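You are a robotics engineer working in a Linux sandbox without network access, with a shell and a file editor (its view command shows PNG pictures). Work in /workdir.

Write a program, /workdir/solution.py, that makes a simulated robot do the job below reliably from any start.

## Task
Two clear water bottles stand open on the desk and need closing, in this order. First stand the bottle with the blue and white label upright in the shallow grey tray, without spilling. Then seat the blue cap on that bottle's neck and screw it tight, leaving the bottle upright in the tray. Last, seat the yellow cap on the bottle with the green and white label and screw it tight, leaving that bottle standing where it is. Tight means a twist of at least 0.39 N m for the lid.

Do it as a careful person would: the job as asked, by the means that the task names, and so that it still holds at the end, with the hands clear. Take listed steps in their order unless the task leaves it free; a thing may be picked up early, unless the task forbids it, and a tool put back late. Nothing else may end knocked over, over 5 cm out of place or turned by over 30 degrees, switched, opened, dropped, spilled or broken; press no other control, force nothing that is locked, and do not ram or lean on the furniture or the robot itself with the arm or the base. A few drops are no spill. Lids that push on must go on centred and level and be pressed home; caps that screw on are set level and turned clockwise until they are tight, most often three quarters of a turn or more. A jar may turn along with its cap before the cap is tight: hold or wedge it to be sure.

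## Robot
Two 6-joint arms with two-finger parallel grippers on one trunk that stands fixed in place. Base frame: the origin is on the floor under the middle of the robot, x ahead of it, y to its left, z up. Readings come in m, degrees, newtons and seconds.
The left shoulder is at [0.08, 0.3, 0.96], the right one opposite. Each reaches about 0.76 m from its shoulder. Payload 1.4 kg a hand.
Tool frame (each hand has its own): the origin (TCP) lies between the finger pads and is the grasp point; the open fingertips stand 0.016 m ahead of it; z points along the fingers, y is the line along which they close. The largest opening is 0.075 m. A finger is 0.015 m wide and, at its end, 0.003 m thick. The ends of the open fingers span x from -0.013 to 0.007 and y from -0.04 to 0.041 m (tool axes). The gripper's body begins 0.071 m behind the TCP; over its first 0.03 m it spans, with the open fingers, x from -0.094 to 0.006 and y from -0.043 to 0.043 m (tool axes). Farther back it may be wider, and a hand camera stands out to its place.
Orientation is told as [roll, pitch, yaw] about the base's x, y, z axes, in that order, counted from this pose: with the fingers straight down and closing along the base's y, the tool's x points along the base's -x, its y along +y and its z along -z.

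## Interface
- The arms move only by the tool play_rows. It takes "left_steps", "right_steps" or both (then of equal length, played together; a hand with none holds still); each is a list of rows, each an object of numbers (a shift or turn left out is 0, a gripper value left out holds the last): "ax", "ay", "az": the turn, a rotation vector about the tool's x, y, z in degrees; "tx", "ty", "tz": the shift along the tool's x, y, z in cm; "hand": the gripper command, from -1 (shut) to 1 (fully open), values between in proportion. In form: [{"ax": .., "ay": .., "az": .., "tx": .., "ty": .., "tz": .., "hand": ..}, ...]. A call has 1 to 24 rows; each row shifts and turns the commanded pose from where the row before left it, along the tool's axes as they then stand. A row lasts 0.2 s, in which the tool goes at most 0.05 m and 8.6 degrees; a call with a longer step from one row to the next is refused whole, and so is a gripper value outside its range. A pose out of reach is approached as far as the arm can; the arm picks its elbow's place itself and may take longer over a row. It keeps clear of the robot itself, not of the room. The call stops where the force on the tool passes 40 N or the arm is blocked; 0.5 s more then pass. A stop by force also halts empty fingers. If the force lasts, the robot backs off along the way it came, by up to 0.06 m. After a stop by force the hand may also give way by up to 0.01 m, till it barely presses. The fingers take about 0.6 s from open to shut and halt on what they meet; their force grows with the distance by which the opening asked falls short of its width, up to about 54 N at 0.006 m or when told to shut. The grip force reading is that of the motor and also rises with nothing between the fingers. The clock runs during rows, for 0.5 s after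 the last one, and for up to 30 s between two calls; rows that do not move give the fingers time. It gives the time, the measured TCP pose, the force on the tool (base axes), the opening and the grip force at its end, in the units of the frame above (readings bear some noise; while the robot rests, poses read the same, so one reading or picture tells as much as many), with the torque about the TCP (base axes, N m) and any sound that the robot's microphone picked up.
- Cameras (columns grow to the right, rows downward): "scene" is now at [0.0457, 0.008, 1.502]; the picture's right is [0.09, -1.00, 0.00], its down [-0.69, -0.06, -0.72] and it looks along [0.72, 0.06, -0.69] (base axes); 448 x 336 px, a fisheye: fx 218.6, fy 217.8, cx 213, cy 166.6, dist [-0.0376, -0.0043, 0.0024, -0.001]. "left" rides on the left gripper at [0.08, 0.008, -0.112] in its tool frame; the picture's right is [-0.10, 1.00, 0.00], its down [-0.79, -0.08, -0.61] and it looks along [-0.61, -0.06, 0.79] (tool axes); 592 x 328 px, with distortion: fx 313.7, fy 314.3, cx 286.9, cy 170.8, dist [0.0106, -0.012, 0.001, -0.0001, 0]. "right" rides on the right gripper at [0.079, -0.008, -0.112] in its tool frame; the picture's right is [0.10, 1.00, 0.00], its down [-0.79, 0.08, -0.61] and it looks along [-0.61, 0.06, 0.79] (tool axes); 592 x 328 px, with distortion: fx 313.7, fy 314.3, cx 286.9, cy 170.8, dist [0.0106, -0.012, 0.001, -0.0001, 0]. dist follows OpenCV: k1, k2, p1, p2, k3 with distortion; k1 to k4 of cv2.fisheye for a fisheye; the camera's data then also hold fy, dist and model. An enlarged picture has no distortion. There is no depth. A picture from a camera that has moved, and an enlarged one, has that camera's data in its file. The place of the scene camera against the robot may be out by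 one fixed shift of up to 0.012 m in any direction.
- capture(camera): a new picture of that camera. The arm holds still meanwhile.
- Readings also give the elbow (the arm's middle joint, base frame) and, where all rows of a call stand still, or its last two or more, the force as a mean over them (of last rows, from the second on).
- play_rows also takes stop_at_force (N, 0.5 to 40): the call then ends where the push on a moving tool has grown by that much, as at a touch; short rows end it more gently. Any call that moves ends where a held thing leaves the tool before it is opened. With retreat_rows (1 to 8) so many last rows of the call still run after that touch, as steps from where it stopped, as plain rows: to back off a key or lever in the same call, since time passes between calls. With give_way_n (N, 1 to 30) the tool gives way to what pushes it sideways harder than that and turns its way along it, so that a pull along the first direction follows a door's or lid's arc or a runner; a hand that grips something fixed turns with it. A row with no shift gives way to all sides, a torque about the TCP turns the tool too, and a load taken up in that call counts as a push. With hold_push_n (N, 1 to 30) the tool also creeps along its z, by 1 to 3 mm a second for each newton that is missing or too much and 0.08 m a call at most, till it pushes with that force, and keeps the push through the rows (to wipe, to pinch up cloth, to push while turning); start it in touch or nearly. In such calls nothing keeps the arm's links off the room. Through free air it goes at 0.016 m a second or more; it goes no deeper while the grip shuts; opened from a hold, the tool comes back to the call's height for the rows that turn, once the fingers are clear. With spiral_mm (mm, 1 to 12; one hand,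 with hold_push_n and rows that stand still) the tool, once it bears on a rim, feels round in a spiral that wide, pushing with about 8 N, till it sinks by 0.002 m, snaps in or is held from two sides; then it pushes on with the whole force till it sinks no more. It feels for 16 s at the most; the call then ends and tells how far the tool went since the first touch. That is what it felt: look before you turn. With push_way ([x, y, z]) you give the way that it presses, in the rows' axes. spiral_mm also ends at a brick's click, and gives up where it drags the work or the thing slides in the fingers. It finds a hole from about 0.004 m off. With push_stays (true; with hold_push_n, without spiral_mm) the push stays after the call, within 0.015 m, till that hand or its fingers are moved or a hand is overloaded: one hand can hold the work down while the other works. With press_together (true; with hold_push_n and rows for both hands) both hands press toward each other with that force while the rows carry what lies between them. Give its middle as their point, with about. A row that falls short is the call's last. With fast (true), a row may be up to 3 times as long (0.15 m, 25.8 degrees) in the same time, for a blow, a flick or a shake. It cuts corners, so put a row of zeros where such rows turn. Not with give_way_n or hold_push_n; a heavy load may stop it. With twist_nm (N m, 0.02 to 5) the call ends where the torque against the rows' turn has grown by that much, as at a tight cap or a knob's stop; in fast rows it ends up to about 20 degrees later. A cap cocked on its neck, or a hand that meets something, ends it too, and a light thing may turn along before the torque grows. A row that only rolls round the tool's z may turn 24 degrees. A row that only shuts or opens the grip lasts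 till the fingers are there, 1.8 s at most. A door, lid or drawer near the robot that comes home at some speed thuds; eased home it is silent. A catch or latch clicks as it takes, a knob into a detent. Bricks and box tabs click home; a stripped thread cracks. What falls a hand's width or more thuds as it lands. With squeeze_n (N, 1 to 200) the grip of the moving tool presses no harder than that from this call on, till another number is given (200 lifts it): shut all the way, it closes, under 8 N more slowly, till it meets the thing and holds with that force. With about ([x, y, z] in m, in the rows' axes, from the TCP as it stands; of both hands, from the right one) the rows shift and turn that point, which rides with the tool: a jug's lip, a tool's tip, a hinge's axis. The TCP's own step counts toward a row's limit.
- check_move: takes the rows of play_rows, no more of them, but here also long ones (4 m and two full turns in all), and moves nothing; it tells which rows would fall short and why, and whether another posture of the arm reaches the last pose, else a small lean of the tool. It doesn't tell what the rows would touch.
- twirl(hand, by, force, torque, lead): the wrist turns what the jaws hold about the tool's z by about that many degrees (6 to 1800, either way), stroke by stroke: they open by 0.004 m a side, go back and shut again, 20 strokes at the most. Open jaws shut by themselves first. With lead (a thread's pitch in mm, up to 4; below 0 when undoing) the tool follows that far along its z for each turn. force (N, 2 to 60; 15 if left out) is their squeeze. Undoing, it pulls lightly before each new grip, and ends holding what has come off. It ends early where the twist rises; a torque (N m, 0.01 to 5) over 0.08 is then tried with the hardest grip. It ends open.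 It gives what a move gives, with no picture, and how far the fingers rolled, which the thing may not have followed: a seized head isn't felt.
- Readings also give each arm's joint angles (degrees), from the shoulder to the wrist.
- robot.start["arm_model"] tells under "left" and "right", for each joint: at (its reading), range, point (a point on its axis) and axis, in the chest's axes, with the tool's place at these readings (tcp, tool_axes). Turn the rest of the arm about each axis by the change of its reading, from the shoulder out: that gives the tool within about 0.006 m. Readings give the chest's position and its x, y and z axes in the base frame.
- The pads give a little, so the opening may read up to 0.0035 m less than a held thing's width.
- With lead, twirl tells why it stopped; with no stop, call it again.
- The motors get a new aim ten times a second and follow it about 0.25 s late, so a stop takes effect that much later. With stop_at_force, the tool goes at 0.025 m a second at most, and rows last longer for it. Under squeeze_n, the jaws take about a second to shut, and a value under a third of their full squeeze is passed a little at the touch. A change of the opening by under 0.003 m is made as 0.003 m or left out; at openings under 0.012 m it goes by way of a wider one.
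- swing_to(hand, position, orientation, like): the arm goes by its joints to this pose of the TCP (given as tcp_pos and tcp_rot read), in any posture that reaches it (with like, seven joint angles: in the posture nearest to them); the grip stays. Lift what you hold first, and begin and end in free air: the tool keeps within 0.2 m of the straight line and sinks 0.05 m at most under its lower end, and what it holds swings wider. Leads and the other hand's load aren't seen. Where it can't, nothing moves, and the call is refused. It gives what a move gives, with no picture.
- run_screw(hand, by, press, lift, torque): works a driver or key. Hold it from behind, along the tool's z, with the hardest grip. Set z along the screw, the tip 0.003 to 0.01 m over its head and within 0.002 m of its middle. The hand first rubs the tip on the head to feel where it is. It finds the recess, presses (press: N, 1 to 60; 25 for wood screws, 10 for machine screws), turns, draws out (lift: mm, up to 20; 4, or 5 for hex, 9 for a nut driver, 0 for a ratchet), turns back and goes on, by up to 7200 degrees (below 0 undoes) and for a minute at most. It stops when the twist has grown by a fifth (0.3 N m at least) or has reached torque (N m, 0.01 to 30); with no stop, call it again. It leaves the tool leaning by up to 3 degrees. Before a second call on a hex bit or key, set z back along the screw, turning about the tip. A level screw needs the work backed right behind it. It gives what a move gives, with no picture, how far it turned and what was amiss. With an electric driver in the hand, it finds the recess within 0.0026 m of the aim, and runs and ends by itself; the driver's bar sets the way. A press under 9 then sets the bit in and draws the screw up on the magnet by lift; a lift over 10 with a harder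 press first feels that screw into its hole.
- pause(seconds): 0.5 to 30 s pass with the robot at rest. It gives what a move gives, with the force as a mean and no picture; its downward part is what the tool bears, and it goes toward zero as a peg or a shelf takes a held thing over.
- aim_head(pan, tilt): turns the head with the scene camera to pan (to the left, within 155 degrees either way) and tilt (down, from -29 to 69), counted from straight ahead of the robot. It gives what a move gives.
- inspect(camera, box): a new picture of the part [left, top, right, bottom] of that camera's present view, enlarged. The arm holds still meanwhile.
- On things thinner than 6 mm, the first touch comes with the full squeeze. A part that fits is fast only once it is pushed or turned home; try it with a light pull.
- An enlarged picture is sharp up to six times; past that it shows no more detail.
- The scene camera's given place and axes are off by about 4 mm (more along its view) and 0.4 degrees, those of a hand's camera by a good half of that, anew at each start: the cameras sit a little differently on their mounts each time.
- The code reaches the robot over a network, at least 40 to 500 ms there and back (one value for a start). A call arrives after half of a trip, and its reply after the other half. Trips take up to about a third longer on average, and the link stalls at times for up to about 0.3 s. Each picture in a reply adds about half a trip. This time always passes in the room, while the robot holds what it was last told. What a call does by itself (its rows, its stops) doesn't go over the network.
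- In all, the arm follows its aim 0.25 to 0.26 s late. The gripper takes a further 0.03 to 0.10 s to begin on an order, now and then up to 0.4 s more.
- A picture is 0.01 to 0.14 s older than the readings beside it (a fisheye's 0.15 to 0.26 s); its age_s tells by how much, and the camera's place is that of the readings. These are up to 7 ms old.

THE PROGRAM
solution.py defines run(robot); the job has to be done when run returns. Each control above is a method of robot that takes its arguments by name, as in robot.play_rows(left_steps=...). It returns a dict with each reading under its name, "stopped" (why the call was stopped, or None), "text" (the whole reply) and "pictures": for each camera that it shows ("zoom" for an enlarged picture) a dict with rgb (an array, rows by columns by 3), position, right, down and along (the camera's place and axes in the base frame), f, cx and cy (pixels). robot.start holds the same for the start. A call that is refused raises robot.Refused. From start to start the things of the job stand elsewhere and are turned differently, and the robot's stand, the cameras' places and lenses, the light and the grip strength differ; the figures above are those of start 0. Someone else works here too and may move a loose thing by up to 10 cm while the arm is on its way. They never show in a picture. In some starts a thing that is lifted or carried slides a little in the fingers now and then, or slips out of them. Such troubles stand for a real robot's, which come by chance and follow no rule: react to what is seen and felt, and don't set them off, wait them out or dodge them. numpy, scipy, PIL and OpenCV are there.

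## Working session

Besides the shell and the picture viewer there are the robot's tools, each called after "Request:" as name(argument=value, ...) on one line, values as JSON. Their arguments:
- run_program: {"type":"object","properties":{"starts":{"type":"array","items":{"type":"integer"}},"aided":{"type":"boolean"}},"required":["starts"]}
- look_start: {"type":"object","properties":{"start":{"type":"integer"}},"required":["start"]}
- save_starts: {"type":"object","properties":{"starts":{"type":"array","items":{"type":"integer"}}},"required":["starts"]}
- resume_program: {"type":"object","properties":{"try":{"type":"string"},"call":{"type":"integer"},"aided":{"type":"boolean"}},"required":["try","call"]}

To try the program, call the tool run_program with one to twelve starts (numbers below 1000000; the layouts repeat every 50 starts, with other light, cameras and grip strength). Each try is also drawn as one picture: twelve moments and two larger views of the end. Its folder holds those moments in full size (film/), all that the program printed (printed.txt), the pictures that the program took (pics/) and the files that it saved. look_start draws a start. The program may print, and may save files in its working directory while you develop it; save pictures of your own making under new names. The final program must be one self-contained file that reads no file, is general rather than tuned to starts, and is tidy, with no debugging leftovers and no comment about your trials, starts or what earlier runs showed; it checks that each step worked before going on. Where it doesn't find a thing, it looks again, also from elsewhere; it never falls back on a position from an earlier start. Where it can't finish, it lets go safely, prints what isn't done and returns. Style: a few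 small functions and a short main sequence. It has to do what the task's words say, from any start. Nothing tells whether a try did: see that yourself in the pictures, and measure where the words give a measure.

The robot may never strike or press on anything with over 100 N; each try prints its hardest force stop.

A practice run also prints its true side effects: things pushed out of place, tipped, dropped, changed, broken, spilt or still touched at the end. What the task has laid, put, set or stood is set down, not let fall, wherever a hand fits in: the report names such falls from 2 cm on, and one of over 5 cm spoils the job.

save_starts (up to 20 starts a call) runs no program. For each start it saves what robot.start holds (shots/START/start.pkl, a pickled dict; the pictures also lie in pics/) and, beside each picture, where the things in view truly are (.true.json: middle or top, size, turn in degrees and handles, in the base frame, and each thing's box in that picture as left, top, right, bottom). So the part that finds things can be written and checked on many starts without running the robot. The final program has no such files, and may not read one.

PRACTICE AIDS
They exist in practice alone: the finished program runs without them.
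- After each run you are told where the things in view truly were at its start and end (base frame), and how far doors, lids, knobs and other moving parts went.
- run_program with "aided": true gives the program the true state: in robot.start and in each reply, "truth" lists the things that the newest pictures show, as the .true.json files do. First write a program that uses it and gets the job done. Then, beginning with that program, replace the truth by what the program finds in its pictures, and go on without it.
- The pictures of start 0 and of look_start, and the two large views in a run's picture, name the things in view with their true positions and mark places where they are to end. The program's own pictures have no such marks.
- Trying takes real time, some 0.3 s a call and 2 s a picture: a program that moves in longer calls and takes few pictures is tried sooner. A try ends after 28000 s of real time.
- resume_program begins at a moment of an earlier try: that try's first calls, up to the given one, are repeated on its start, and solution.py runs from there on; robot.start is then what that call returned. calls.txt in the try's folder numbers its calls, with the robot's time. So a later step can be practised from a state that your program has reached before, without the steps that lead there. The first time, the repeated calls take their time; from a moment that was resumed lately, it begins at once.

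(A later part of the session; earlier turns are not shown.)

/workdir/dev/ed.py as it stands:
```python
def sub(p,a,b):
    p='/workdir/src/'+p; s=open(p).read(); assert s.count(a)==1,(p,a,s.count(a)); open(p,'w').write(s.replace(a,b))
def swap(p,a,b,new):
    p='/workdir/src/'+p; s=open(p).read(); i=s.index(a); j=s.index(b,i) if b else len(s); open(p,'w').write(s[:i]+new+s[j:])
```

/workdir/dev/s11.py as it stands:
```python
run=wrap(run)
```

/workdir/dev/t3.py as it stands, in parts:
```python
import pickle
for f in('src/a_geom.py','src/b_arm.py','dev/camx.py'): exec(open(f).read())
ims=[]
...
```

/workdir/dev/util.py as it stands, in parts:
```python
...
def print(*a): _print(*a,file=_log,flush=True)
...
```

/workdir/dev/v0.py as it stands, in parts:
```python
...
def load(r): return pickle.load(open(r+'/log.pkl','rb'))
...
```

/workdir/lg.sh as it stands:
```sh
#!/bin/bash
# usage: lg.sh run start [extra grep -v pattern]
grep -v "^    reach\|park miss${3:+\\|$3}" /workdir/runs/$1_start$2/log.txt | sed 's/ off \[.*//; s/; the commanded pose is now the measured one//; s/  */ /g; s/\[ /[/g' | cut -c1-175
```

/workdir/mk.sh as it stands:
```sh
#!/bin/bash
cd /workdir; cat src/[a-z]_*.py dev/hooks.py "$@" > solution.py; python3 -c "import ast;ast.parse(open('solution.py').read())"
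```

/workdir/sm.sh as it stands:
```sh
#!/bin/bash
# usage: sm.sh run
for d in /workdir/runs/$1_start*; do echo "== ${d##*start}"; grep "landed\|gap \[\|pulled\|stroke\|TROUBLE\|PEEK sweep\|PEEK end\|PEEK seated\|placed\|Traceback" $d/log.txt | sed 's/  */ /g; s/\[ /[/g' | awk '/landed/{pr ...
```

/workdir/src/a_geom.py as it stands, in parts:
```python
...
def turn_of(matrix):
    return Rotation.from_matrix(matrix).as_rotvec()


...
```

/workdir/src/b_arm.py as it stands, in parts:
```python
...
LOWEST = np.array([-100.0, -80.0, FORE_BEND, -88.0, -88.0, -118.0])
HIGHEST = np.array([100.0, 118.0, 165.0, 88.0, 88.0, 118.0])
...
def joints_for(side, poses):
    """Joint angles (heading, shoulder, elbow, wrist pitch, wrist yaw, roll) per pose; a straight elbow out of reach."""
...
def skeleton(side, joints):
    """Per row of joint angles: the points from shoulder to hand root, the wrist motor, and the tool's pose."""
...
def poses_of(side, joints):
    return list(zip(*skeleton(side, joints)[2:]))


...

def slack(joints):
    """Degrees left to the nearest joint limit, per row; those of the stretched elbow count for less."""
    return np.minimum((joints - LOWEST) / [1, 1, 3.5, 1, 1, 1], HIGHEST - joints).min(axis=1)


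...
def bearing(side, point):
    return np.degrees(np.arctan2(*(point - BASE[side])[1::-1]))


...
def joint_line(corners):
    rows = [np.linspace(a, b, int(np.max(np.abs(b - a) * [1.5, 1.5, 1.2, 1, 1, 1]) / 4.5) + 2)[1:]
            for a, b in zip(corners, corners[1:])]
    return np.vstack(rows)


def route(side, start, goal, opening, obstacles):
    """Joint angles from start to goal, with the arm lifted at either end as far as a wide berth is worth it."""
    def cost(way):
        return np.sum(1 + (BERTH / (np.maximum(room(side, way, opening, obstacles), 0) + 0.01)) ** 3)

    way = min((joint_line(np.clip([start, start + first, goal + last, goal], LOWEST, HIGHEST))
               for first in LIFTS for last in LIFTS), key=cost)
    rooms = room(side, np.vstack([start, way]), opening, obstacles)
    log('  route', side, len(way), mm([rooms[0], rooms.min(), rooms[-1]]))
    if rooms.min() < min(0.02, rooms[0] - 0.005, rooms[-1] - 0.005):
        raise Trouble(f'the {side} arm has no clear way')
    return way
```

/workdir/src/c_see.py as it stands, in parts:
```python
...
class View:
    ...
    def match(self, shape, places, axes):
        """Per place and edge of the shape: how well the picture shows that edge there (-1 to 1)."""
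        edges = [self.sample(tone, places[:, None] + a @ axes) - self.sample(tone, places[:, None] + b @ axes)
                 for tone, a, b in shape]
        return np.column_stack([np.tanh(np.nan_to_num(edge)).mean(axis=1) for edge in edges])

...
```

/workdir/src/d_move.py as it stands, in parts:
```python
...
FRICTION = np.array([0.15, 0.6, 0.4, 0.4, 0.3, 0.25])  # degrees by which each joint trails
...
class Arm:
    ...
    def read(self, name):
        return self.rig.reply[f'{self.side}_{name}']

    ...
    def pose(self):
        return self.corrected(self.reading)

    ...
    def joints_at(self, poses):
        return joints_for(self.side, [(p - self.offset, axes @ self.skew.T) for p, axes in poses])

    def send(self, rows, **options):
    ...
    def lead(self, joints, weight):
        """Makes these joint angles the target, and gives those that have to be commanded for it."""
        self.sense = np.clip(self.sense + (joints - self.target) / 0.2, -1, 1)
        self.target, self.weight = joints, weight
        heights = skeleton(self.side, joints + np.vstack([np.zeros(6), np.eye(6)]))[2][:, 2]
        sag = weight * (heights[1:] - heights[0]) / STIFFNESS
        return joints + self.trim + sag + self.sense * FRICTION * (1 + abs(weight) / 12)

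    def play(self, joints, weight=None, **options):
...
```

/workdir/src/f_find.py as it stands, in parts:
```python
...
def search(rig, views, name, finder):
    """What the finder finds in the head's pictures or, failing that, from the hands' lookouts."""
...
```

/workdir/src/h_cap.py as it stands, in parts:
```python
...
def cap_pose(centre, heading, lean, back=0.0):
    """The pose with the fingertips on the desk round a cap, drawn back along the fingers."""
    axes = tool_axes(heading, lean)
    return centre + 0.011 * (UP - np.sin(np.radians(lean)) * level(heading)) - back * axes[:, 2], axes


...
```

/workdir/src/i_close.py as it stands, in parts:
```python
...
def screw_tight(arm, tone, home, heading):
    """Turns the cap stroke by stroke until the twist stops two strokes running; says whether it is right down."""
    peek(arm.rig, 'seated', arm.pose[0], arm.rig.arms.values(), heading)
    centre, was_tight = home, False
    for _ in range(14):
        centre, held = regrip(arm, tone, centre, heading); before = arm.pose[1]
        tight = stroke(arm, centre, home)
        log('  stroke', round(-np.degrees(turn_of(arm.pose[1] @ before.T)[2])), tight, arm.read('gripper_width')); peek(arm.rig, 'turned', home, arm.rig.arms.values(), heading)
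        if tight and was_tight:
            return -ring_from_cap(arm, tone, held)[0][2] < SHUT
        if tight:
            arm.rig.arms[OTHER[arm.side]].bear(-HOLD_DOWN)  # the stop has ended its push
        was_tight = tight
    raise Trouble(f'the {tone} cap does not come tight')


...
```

```bash
cd /workdir; ./lg.sh 038 16 "stops so far" | awk '/close plan/{c++} c>=2' | head -50 | cut -c1-400; grep -n "out of reach" runs/038_start16/log.txt | head -5
```

```text
close plan 0.0427 0 0 (90, 0.13)
pick plan left 0.014 55 -10
 route left 29 [122.4 28.7 28.7]
 see cap [216] [-9. -1.9 8.1] [8. 8.8] [0.46 0.65 0.46] tool [6.4 4.8 62.3]
 see cap [220] [0.3 -1.6 0.5] [4. -3.] [0.56 0.77 0.57] tool [0.8 -1.5 35.3]
 touch [-0.7 -0. -3.7] [0.7 0. -7.3]
 see cap [227] [-1.8 -4.2 -1.8] [4. 1.7] [0.52 0.7 0.67] tool [4. -2.1 9.9]
 [229] play_rows left hand out of reach, approached as far as the arm can: row 7 (row 7: joint 4 at its end (1 is at the shoulder); short by 0.005 m and 1.0 degrees)
 route left 16 [28.1 26.9 26.9]
 put [3.5 1.9 -3.4]
 [244] play_rows left hand out of reach, approached as far as the arm can: row 4 (row 4: joint 4 at its end (1 is at the shoulder); short by 0.008 m and 1.0 degrees)
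TROUBLE the left arm fell short
 [246] play_rows left hand out of reach, approached as far as the arm can: row 1 (row 1: joint 4 at its end (1 is at the shoulder); short by 0.006 m and 1.0 degrees)
TROUBLE the left arm fell short
 [248] play_rows left hand out of reach, approached as far as the arm can: row 1 (row 1: joint 4 at its end (1 is at the shoulder); short by 0.005 m and 1.0 degrees)
TROUBLE the left arm fell short
TROUBLE the left arm fell short
 find blue [378.5 -171.5 849.5] [0.8 -0.5] [0.26 0.41 0.3 0.76 0.61]
 find green [402.8 249.9 849.5] [-0. -0.2] [0.36 0.35 0.3 0.6 0.35]
 find cap yellow [486. 233.9 766.2] [0.56 0.66 0.56]
close plan 0.0381 -20 -20 (90, 0.13)
pick plan left 0.0142 -60 -10
 route left 35 [25.1 25.1 30.4]
 see cap [258] [-3.5 -8.1 1.5] [6.4 0.3] [0.43 0.62 0.5 ] tool [-7.1 -10.6 74.8]
 see cap [262] [-1.3 3.2 0.9] [-3.6 -4. ] [0.53 0.78 0.59] tool [3.5 0.8 35.1]
 touch [-0.2 0.1 -2.5] [0.2 -0.1 -8.5]
 see cap [271] [-1.8 4.4 -2.1] [-0.2 -4. ] [0.48 0.68 0.61] tool [4.6 0.1 11.6]
 route left 19 [36.8 36.8 83.7]
 [275] play_rows left hand out of reach, approached as far as the arm can: row 5 (row 5: joint 4 at its end (1 is at the shoulder); short by 0.005 m and 2.0 degrees)
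 route left 15 [90.7 40.7 40.7]
 [276] play_rows left hand out of reach, approached as far as the arm can: row 14 (row 14: joint 4 at its end (1 is at the shoulder); short by 0.026 m and 3.0 degrees)
TROUBLE the left arm fell short
 route left 10 [130.9 40.7 40.7]
 put [0.3 -2.6 -2.7]
 [289] play_rows left hand out of reach, approached as far as the arm can: row 5 (row 5: joint 4 at its end (1 is at the shoulder); short by 0.006 m and 1.0 degrees)
TROUBLE the left arm fell short
 [291] play_rows left hand out of reach, approached as far as the arm can: row 1 (row 1: joint 4 at its end (1 is at the shoulder); short by 0.007 m and 2.0 degrees)
TROUBLE the left arm fell short
TROUBLE the left arm fell short
 find blue [378.5 -171.5 849.5] [0.8 -0.4] [0.26 0.41 0.3 0.76 0.62]
 find green [488.8 65.7 849.5] [5.4 -3.4] [0. 0.01 0.14 0.25 0.29]
 find green [733.9 -302.6 849.5] [-3.8 3.2] [0. 0.02 0.12 0.59 0.69]
 find green [510.8 71.4 849.5] [-4.6 0.9] [0. 0.03 0.26 0.13 0.29]
 route left 26 [257.7 257.7 385.7]
 see bottle [302] [-7.2 8.8 -4. ] [3.4 1.3] [0.23 0.64 0.06 0.78 0.72] tool [8.7 -285.1 370.6]
 find green [393.6 243.4 849.5] [1.3 -1.3] [0.33 0.42 0.28 0.42 0.3 ]
 route left 9 [375.3 375.3 459.1]
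 find cap yellow [486.5 231.2 766.2] [0.55 0.65 0.57]
close plan 0.0428 0 0 (90, 0.13)
pick plan left 0.021 60 -10
154:  [229] play_rows left hand out of reach, approached as far as the arm can: row 7 (row 7: joint 4 at its end (1 is at the shoulder); short by 0.005 m and 1.0 degrees)
161:  [244] play_rows left hand out of reach, approached as far as the arm can: row 4 (row 4: joint 4 at its end (1 is at the shoulder); short by 0.008 m and 1.0 degrees)
163:  [246] play_rows left hand out of reach, approached as far as the arm can: row 1 (row 1: joint 4 at its end (1 is at the shoulder); short by 0.006 m and 1.0 degrees)
165:  [248] play_rows left hand out of reach, approached as far as the arm can: row 1 (row 1: joint 4 at its end (1 is at the shoulder); short by 0.005 m and 1.0 degrees)
186:  [275] play_rows left hand out of reach, approached as far as the arm can: row 5 (row 5: joint 4 at its end (1 is at the shoulder); short by 0.005 m and 2.0 degrees)
```

View /workdir/runs/038_start16/film.png

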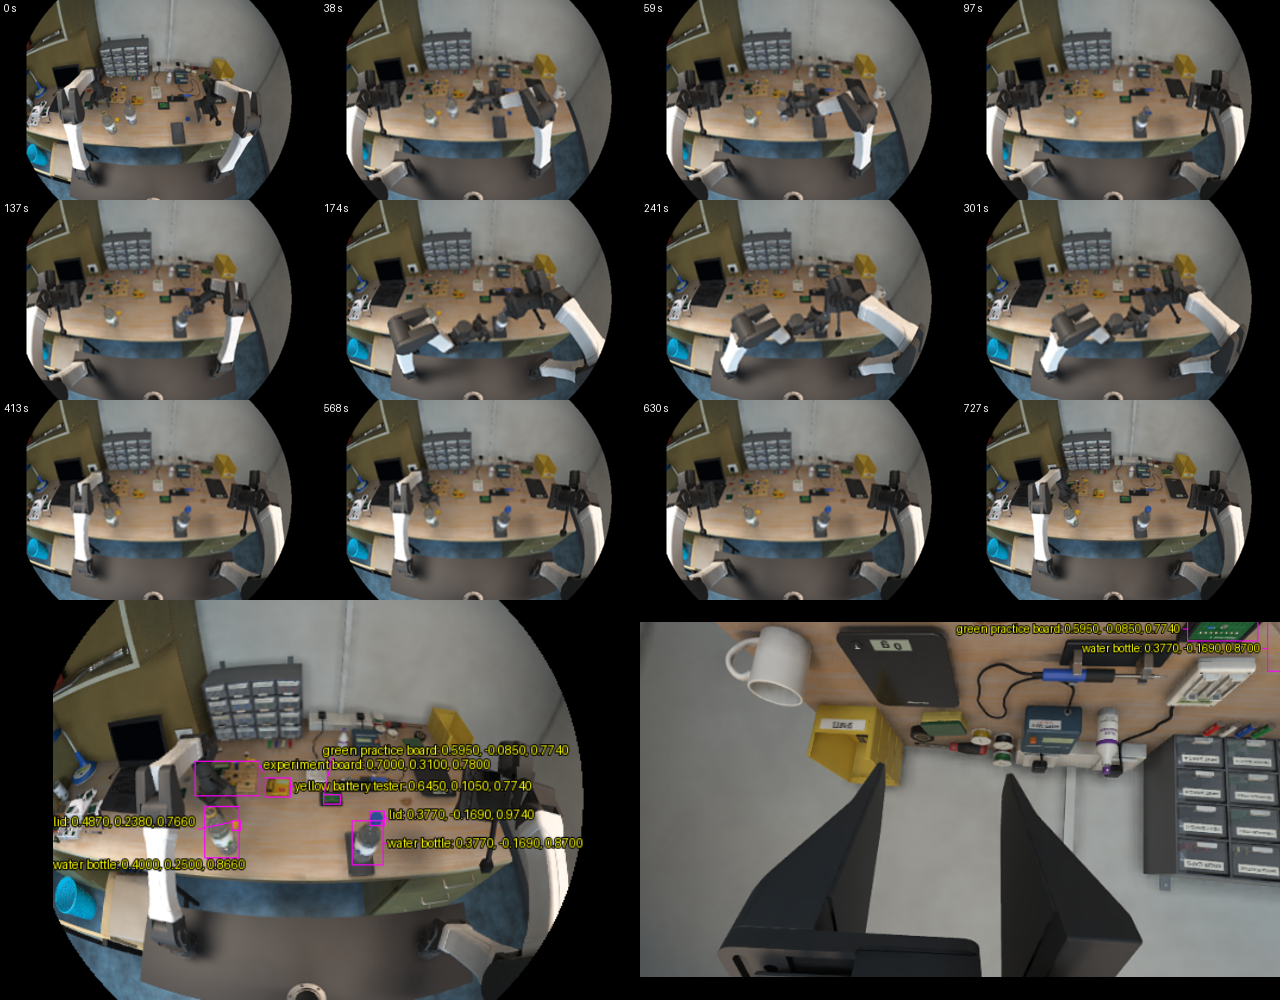

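```bash
cd /workdir; cp -r src src_old6; python3 - <<'E'
exec(open('/workdir/dev/ed.py').read())
sub('d_move.py','''        return joints_for(self.side, [(p - self.offset, axes @ self.skew.T) for p, axes in poses])
''','''        """Joint angles for these poses; at a joint's limit the axes give way and the place stays."""
        places, axes = [p - self.offset for p, _ in poses], [a @ self.skew.T for _, a in poses]
        for _ in range(5):
            joints = np.clip(joints_for(self.side, list(zip(places, axes))), LOWEST, HIGHEST)
            axes = skeleton(self.side, joints)[3]
        return joints
''')
sub('d_move.py','''        return joints + self.trim + sag + self.sense * FRICTION * (1 + abs(weight) / 12)
''','''        return np.clip(joints + self.trim + sag + self.sense * FRICTION * (1 + abs(weight) / 12), LOWEST - 1, HIGHEST + 1)
''')
E
./mk.sh dev/s11.py
python3 - <<'E'
import pickle,numpy as np,glob
s=pickle.load(open(sorted(glob.glob('/workdir/shots/*/start.pkl'))[0],'rb'))
print([j['range'] for j in s['arm_model']['left']['joints']] if 'joints' in s['arm_model']['left'] else s['arm_model']['left'])
src=''.join(open(f).read() for f in sorted(glob.glob('/workdir/src/[a-z]_*.py')))
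exec(src)
class A(Arm):
    def __init__(s): s.side='left'; s.offset=np.zeros(3); s.skew=np.eye(3)
a=A()
c=np.array([.48,.23,.766])
for lean in (0,-10,-20,-30):
  for off in (0,55,100):
    for back in (0,.06):
        P=cap_pose(c,bearing('left',c)+off,lean,back)
        j0=joints_for('left',[P])[0]; j=a.joints_at([P])[0]; Q=poses_of('left',j)[0]
        print(lean,off,back,j0.round(1),j.round(1),(1000*(Q[0]-P[0])).round(1),np.degrees(np.linalg.norm(turn_of(Q[1]@P[1].T))).round(1))
E
```

```text
{'at': [-0.29, 26.52, 0.0, 93.16, 59.9, 90.37, -0.25], 'range': [[-148.0, 173.0], [-88.0, 118.0], [0.0, 0.0], [2.0, 175.0], [-88.0, 88.0], [2.0, 178.0], [-118.0, 118.0]], 'point': [[0.06, 0.3, -0.0409], [0.08, 0.3001, 0.0], [0.08, 0.3001, 0.0], [0.1979, 0.3007, 0.2362], [0.4405, 0.3019, 0.167], [0.4805, 0.3021, 0.0933], [0.4413, 0.3021, 0.0577]], 'axis': [[0.0, 0.0, -1.0], [-0.005, 1.0, 0.0], [0.0, 0.0, 0.0], [-0.005, 1.0, 0.0], [-0.005, 1.0, 0.0], [1.0, 0.005, 0.0073], [-0.0073, -0.0065, 1.0]], 'slides': [False, False, False, False, False, False, False], 'tcp': [0.3982, 0.303, -0.0736], 'tool_axes': [[-1.0, -0.0007, -0.0073], [-0.0007, 1.0, 0.0065], [0.0073, 0.0065, -1.0]]}
0 0 0 [-9.5 54.6 71.4 54.1  0.  -0. ] [-9.5 54.6 71.4 54.1 -0.  -0. ] [-0.  0.  0.] 0.0
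0 0 0.06 [-9.5 49.9 65.8 64.3  0.  -0. ] [-9.5 49.9 65.8 64.3 -0.  -0. ] [ 0. -0. -0.] 0.0
0 55 0 [ -5.   50.8  78.7  50.6   0.  -50.5] [ -5.   50.8  78.7  50.6   0.  -50.5] [-0.  0.  0.] 0.0
0 55 0.06 [ -5.   45.6  73.6  60.8   0.  -50.5] [ -5.   45.6  73.6  60.8   0.  -50.5] [-0.  0.  0.] 0.0
0 100 0 [ -3.7  44.4  90.6  45.    0.  -94.2] [ -3.7  44.4  90.6  45.    0.  -94.2] [-0.  0.  0.] 0.0
0 100 0.06 [ -3.7  38.5  85.9  55.6   0.  -94.2] [ -3.7  38.5  85.9  55.6   0.  -94.2] [0. 0. 0.] 0.0
-10 0 0 [-9.5 68.1 47.5 74.4  0.   0. ] [-9.5 68.1 47.5 74.4  0.   0. ] [0. 0. 0.] 0.0
-10 0 0.06 [-9.5 72.  26.2 91.8  0.   0. ] [-9.5 62.9 43.1 80.3  0.   0. ] [0. 0. 0.] 3.8
-10 55 0 [ -2.2  58.5  66.4  61.9  -7.4 -47.3] [ -2.2  58.5  66.4  61.9  -7.4 -47.3] [0. 0. 0.] 0.0
-10 55 0.06 [ -1.2  55.9  57.3  73.6  -7.3 -46.3] [ -1.2  55.9  57.3  73.6  -7.3 -46.3] [-0. -0.  0.] 0.0
-10 100 0 [  0.4  45.4  91.5  43.1 -10.  -90.1] [  0.4  45.4  91.5  43.1 -10.  -90.1] [ 0. -0.  0.] 0.0
-10 100 0.06 [  1.9  39.3  87.3  53.7 -10.  -88.6] [  1.9  39.3  87.3  53.7 -10.  -88.6] [-0.  0.  0.] 0.0
-20 0 0 [-9.5 86.9 13.8 99.3  0.   0. ] [-9.5 66.7 49.9 72.1 -0.  -0. ] [ 0.  0. -0.] 11.3
-20 0 0.06 [ -9.5  81.3  13.8 105.    0.    0. ] [-9.5 62.3 44.  76.7  0.  -0. ] [0. 0. 0.] 17.0
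-20 55 0 [  0.3  68.5  50.4  75.5 -14.1 -43.5] [  0.3  68.5  50.4  75.5 -14.1 -43.5] [-0.  0.  0.] 0.0
-20 55 0.06 [  1.9  72.8  28.9  93.  -13.6 -41.8] [  1.9  62.6  47.3  79.7 -13.6 -41.8] [-0.  0. -0.] 5.0
-20 100 0 [  4.3  47.7  91.1  42.6 -20.  -86. ] [  4.3  47.7  91.1  42.6 -20.  -86. ] [0. 0. 0.] 0.0
-20 100 0.06 [  7.1  42.   86.9  53.5 -19.9 -83.1] [  7.1  42.   86.9  53.5 -19.9 -83.1] [0. 0. 0.] 0.0
-30 0 0 [ -9.5  89.6  13.8 106.6  -0.   -0. ] [-9.5 72.1 40.  79.3 -0.   0. ] [-0. -0.  0.] 18.6
-30 0 0.06 [ -9.5  84.7  13.8 111.6  -0.   -0. ] [-9.5 62.3 44.5 73.5 -0.  -0. ] [ 0. -0.  0.] 29.7
-30 55 0 [  2.3  89.1  13.8  99.9 -20.  -39.2] [  2.3  64.4  59.2  67.2 -20.  -39.2] [0. 0. 0.] 11.9
-30 55 0.06 [  4.5  83.7  13.8 106.1 -19.2 -37. ] [  4.5  59.5  54.9  71.1 -19.2 -37. ] [ 0.  0. -0.] 18.1
-30 100 0 [  7.6  51.3  89.3  43.4 -29.7 -81.8] [  7.6  51.3  89.3  43.4 -29.7 -81.8] [ 0. -0.  0.] 0.0
-30 100 0.06 [ 11.6  46.5  84.7  55.1 -29.4 -77.2] [ 11.6  46.5  84.7  55.1 -29.4 -77.2] [0. 0. 0.] 0.0
```

```bash
cd /workdir; python3 - <<'E'
exec(open('/workdir/dev/ed.py').read())
sub('d_move.py','''            joints = np.clip(joints_for(self.side, list(zip(places, axes))), LOWEST, HIGHEST)
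''','''            joints = within_limits(joints_for(self.side, list(zip(places, axes))))
''')
sub('d_move.py','''        return np.clip(joints + self.trim + sag + self.sense * FRICTION * (1 + abs(weight) / 12), LOWEST - 1, HIGHEST + 1)
''','''        return within_limits(joints + self.trim + sag + self.sense * FRICTION * (1 + abs(weight) / 12), 0.5)
''')
sub('b_arm.py','''def slack(joints):''','''def within_limits(joints, margin=2.0):
    return np.clip(joints, LOWEST + margin, HIGHEST - margin)


def slack(joints):''')
sub('b_arm.py','''joint_line(np.clip([start, start + first, goal + last, goal], LOWEST, HIGHEST))''','''joint_line(within_limits([start, start + first, goal + last, goal]))''')
E
./mk.sh dev/s11.py; grep -h "out of reach" runs/03[5-8]_start*/log.txt | cut -c1-200 | sort | uniq -c | sort -rn | head -5; grep -l "out of reach" runs/03[5-8]_start*/log.txt; ./sm.sh 038
```

```text
      1   [446] play_rows left hand out of reach, approached as far as the arm can: row 1 (row 1: joint 4 at its end (1 is at the shoulder); short by 0.01 m and 0.0 degrees)
      1   [444] play_rows left hand out of reach, approached as far as the arm can: row 1 (row 1: joint 4 at its end (1 is at the shoulder); short by 0.011 m and 0.0 degrees)
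      1   [442] play_rows left hand out of reach, approached as far as the arm can: row 2 (row 2: joint 4 at its end (1 is at the shoulder); short by 0.014 m and 0.0 degrees)
      1   [440] play_rows left hand out of reach, approached as far as the arm can: row 4 (row 4: joint 4 at its end (1 is at the shoulder); short by 0.014 m and 5.0 degrees)
      1   [430] play_rows left hand out of reach, approached as far as the arm can: row 1 (row 1: joint 4 at its end (1 is at the shoulder); short by 0.006 m and 1.0 degrees)
runs/035_start50/log.txt
runs/038_start16/log.txt
== 107
TROUBLE the blue bottle slid in the fingers
L980.6 g[-0.8 13.9] T[-1.1 -3.4 11. ] tilt 2 | pull 3.7 g[0.7 13.3] s49F s48F s49F s49F s33T s2T 
g[-0.5 11. ] L982.6 g[-0.2 12.8] T[1.3 -1.8 11. ] tilt 1 | pull 0.6 g[-0.1 12.5] s48F s49F s49F s49F s35T s2T 
g[0.3 10.7]  placed [1.3 -4.7 0. ]
== 12
L974.2 g[-0.8 13.3] T[-0.7 0.7 12. ] tilt 2 | pull -0.7 g[-0.6 12.5] s50F s50F s50F s50F s27T s2T 
g[-0.3 10.9] L983.0 g[0.4 12. ] T[-1.2 -1.9 11. ] tilt 1 | pull 0.2 g[-0.6 12.6] s49F s49F s50F s49F s15T s3T 
g[0.5 10.6]  placed [5.6 -0.6 0. ]
== 122
L980.7 g[-0.1 14.2] T[-2.1 -0.8 11. ] tilt 1 | pull -0.9 g[-0.5 13.7] s51F s50F s50F s50F s26T s2T 
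g[-0.4 11.1] L982.1 g[-5.3 21.5] T[2.9 -7. 18. ] tilt 2 | L982.5 g[0.9 11.9] T[-0. -1. 11.] tilt 1 | pull 1.3 g[-0.3 12.2] s50F s49F s50F s49F s15T s3T 
g[0.8 10.5]  placed [3.1 -4.6 0. ]
== 125
L980.6 g[-0.5 13.7] T[-0.7 -2.1 11. ] tilt 1 | pull 1.7 g[-0. 13.2] s50F s49F s50F s49F s26T s1T 
g[-0.8 11. ] L982.7 g[0.2 12.8] T[0.1 -2. 11. ] tilt 1 | pull -2.0 g[-0.5 12.9] s49F s49F s50F s49F s13T s3T 
g[0.5 10.4]  placed [3.7 -4.3 0. ]
== 154
L980.3 g[-0.8 13.3] T[-0.7 -0.7 12. ] tilt 1 | pull 0.2 g[0.3 12.6] s49F s49F s49F s49F s29T s2T 
g[-0.6 10.8] L982.2 g[1.5 12.3] T[0. 0. 11.] tilt 0 | pull 2.0 g[-0.2 12.2] s50F s50F s50F s49F s20T s2T 
g[0.5 10.5]  placed [6.5 -4.8 0. ]
== 16
L979.6 g[-1.2 13.7] T[-0.1 -1.4 12. ] tilt 1 | pull -0.7 g[-0.1 13.1] s49F s49F s49F s49F s33T s3T 
g[-1.1 10.5] TROUBLE the left arm fell short
TROUBLE the left arm fell short
TROUBLE the left arm fell short
TROUBLE the left arm fell short
TROUBLE the left arm fell short
TROUBLE the left arm fell short
TROUBLE the left arm fell short
TROUBLE the left arm fell short
TROUBLE the left arm fell short
TROUBLE the left arm fell short
TROUBLE the left arm fell short
TROUBLE the left arm fell short
TROUBLE the left arm fell short
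TROUBLE the left arm fell short
TROUBLE the left arm fell short
TROUBLE the left arm fell short
TROUBLE the left arm fell short
TROUBLE the left arm fell short
TROUBLE the left arm fell short
TROUBLE the left arm fell short
TROUBLE the left arm fell short
TROUBLE the left arm fell short
TROUBLE the left arm fell short
TROUBLE the left arm fell short
TROUBLE the left arm fell short
TROUBLE the left arm fell short
TROUBLE the left arm fell short
TROUBLE the left arm fell short
 placed [-6.4 -5. 0. ]
== 172
L981.3 g[0.6 13.6] T[-1.4 -0. 11. ] tilt 1 | pull -0.7 g[-0.1 13. ] s50F s50F s50F s50F s22T s4T 
g[-0.3 11.1] L981.6 g[0.3 12.6] T[-2.1 -1.9 11. ] tilt 1 | pull 1.5 g[-0.6 12.8] s49F s50F s49F s49F s15T s3T 
g[0.4 10.6]  placed [-4.2 -5.3 0. ]
== 176
L974.8 g[-0. 14.1] T[-0.5 2.2 11. ] tilt 1 | pull 0.5 g[0. 13.4] s51F s50F s50F s50F s17T s1T 
g[-0.7 11.2] L982.8 g[-7.8 25.5] T[10.4 -7.2 18. ] tilt 2 | L983.4 g[0.6 11.7] T[-1.6 1.5 11. ] tilt 1 | pull 1.3 g[-0.2 11.9] s48F s49F s48F s48F s20T s2T 
g[0.1 10.6]  placed [2.8 0.6 0. ]
== 177
L973.8 g[-0.3 13.4] T[0. 1.4 11. ] tilt 2 | pull -0.8 g[0.1 12.9] s50F s49F s50F s50F s28T s0T 
g[-0.8 10.7] L985.4 g[0.3 12.9] T[0. -1. 11.] tilt 1 | pull 0.6 g[-0.1 12.5] s49F s48F s48F s48F s18T s4T 
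g[-0.1 10.5]  placed [5.9 -1.5 0. ]
== 179
L980.1 g[-7.9 23.9] T[5.9 -8.2 19. ] tilt 1 | L980.1 g[1.1 13.7] T[-0.7 -0.7 11. ] tilt 1 | pull 3.8 g[0.3 12.6] s49F s50F s50F s49F s20T s2T 
g[0.8 11.3] L982.8 g[0.3 12.4] T[0. 0. 12.] tilt 0 | pull -2.0 g[0. 12.4] s49F s49F s49F s49F s18T s3T 
g[0.1 10.3]  placed [5. -5.2 0. ]
== 3
TROUBLE the blue bottle slid in the fingers
L980.3 g[0.1 14.2] T[-1.4 -0.1 12. ] tilt 1 | pull 0.2 g[0.9 13.8] s49F s49F s49F s49F s34T s2T 
g[-0.3 10.9] L981.8 g[0.7 12.5] T[-0.4 -0.9 11. ] tilt 0 | pull 2.6 g[0. 12.7] s49F s48F s49F s49F s19T s3T 
g[0.3 10.3]  placed [3.2 -3.7 0. ]
== 8
L980.8 g[-0.3 14.2] T[-1.2 1.6 11. ] tilt 1 | pull -0.5 g[-0.1 13.5] s50F s50F s50F s50F s18T s2T 
g[-0.2 10.6] L982.0 g[0.5 12.8] T[0. 0. 11.] tilt 0 | pull 4.2 g[0.5 12.9] s49F s49F s49F s49F s24T s2T 
g[0.1 10.6]  placed [6.8 -0.5 0. ]
```

```bash
cd /workdir; grep -c -i "crack" runs/03[5-8]_start*/log.txt | grep -v ":0" ; cat > dev/strip.py <<'E'
import glob,re,ast,sys
out=[]
for line in ''.join(open(f).read() for f in sorted(glob.glob('/workdir/src/[a-z]_*.py'))).split('\n'):
    if re.match(r'\s*(log|peek2?)\(',line): continue
    line=re.sub(r'; (log|peek2?)\(.*$','',line).replace('; before = arm.pose[1]','')
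    out.append(line)
text='\n'.join(out)
ast.parse(text)
assert not re.search(r'(?<![.\w])(log|peek2?|mm)\(|LAST',text)
open(sys.argv[1],'w').write(text)
for i,l in enumerate(out,1):
    if len(l)>120: print('long',i,len(l),l[:80])
print(len(out),'lines')
E
python3 dev/strip.py /workdir/dev/final.py; python3 -m pyflakes dev/final.py 2>&1 | head; python3 -m pycodestyle --max-line-length=120 dev/final.py 2>&1 | head
```

```text
long 929 123     spots = [first + t * (second - first) + [ahead, 0, CAP_H / 2] for t in np.li
long 1006 123     cap, up, quality = fit(view, partial(cap_shape, tone), place, view.box(place
1160 lines
python3.13: No module named pyflakes
python3.13: No module named pycodestyle
```

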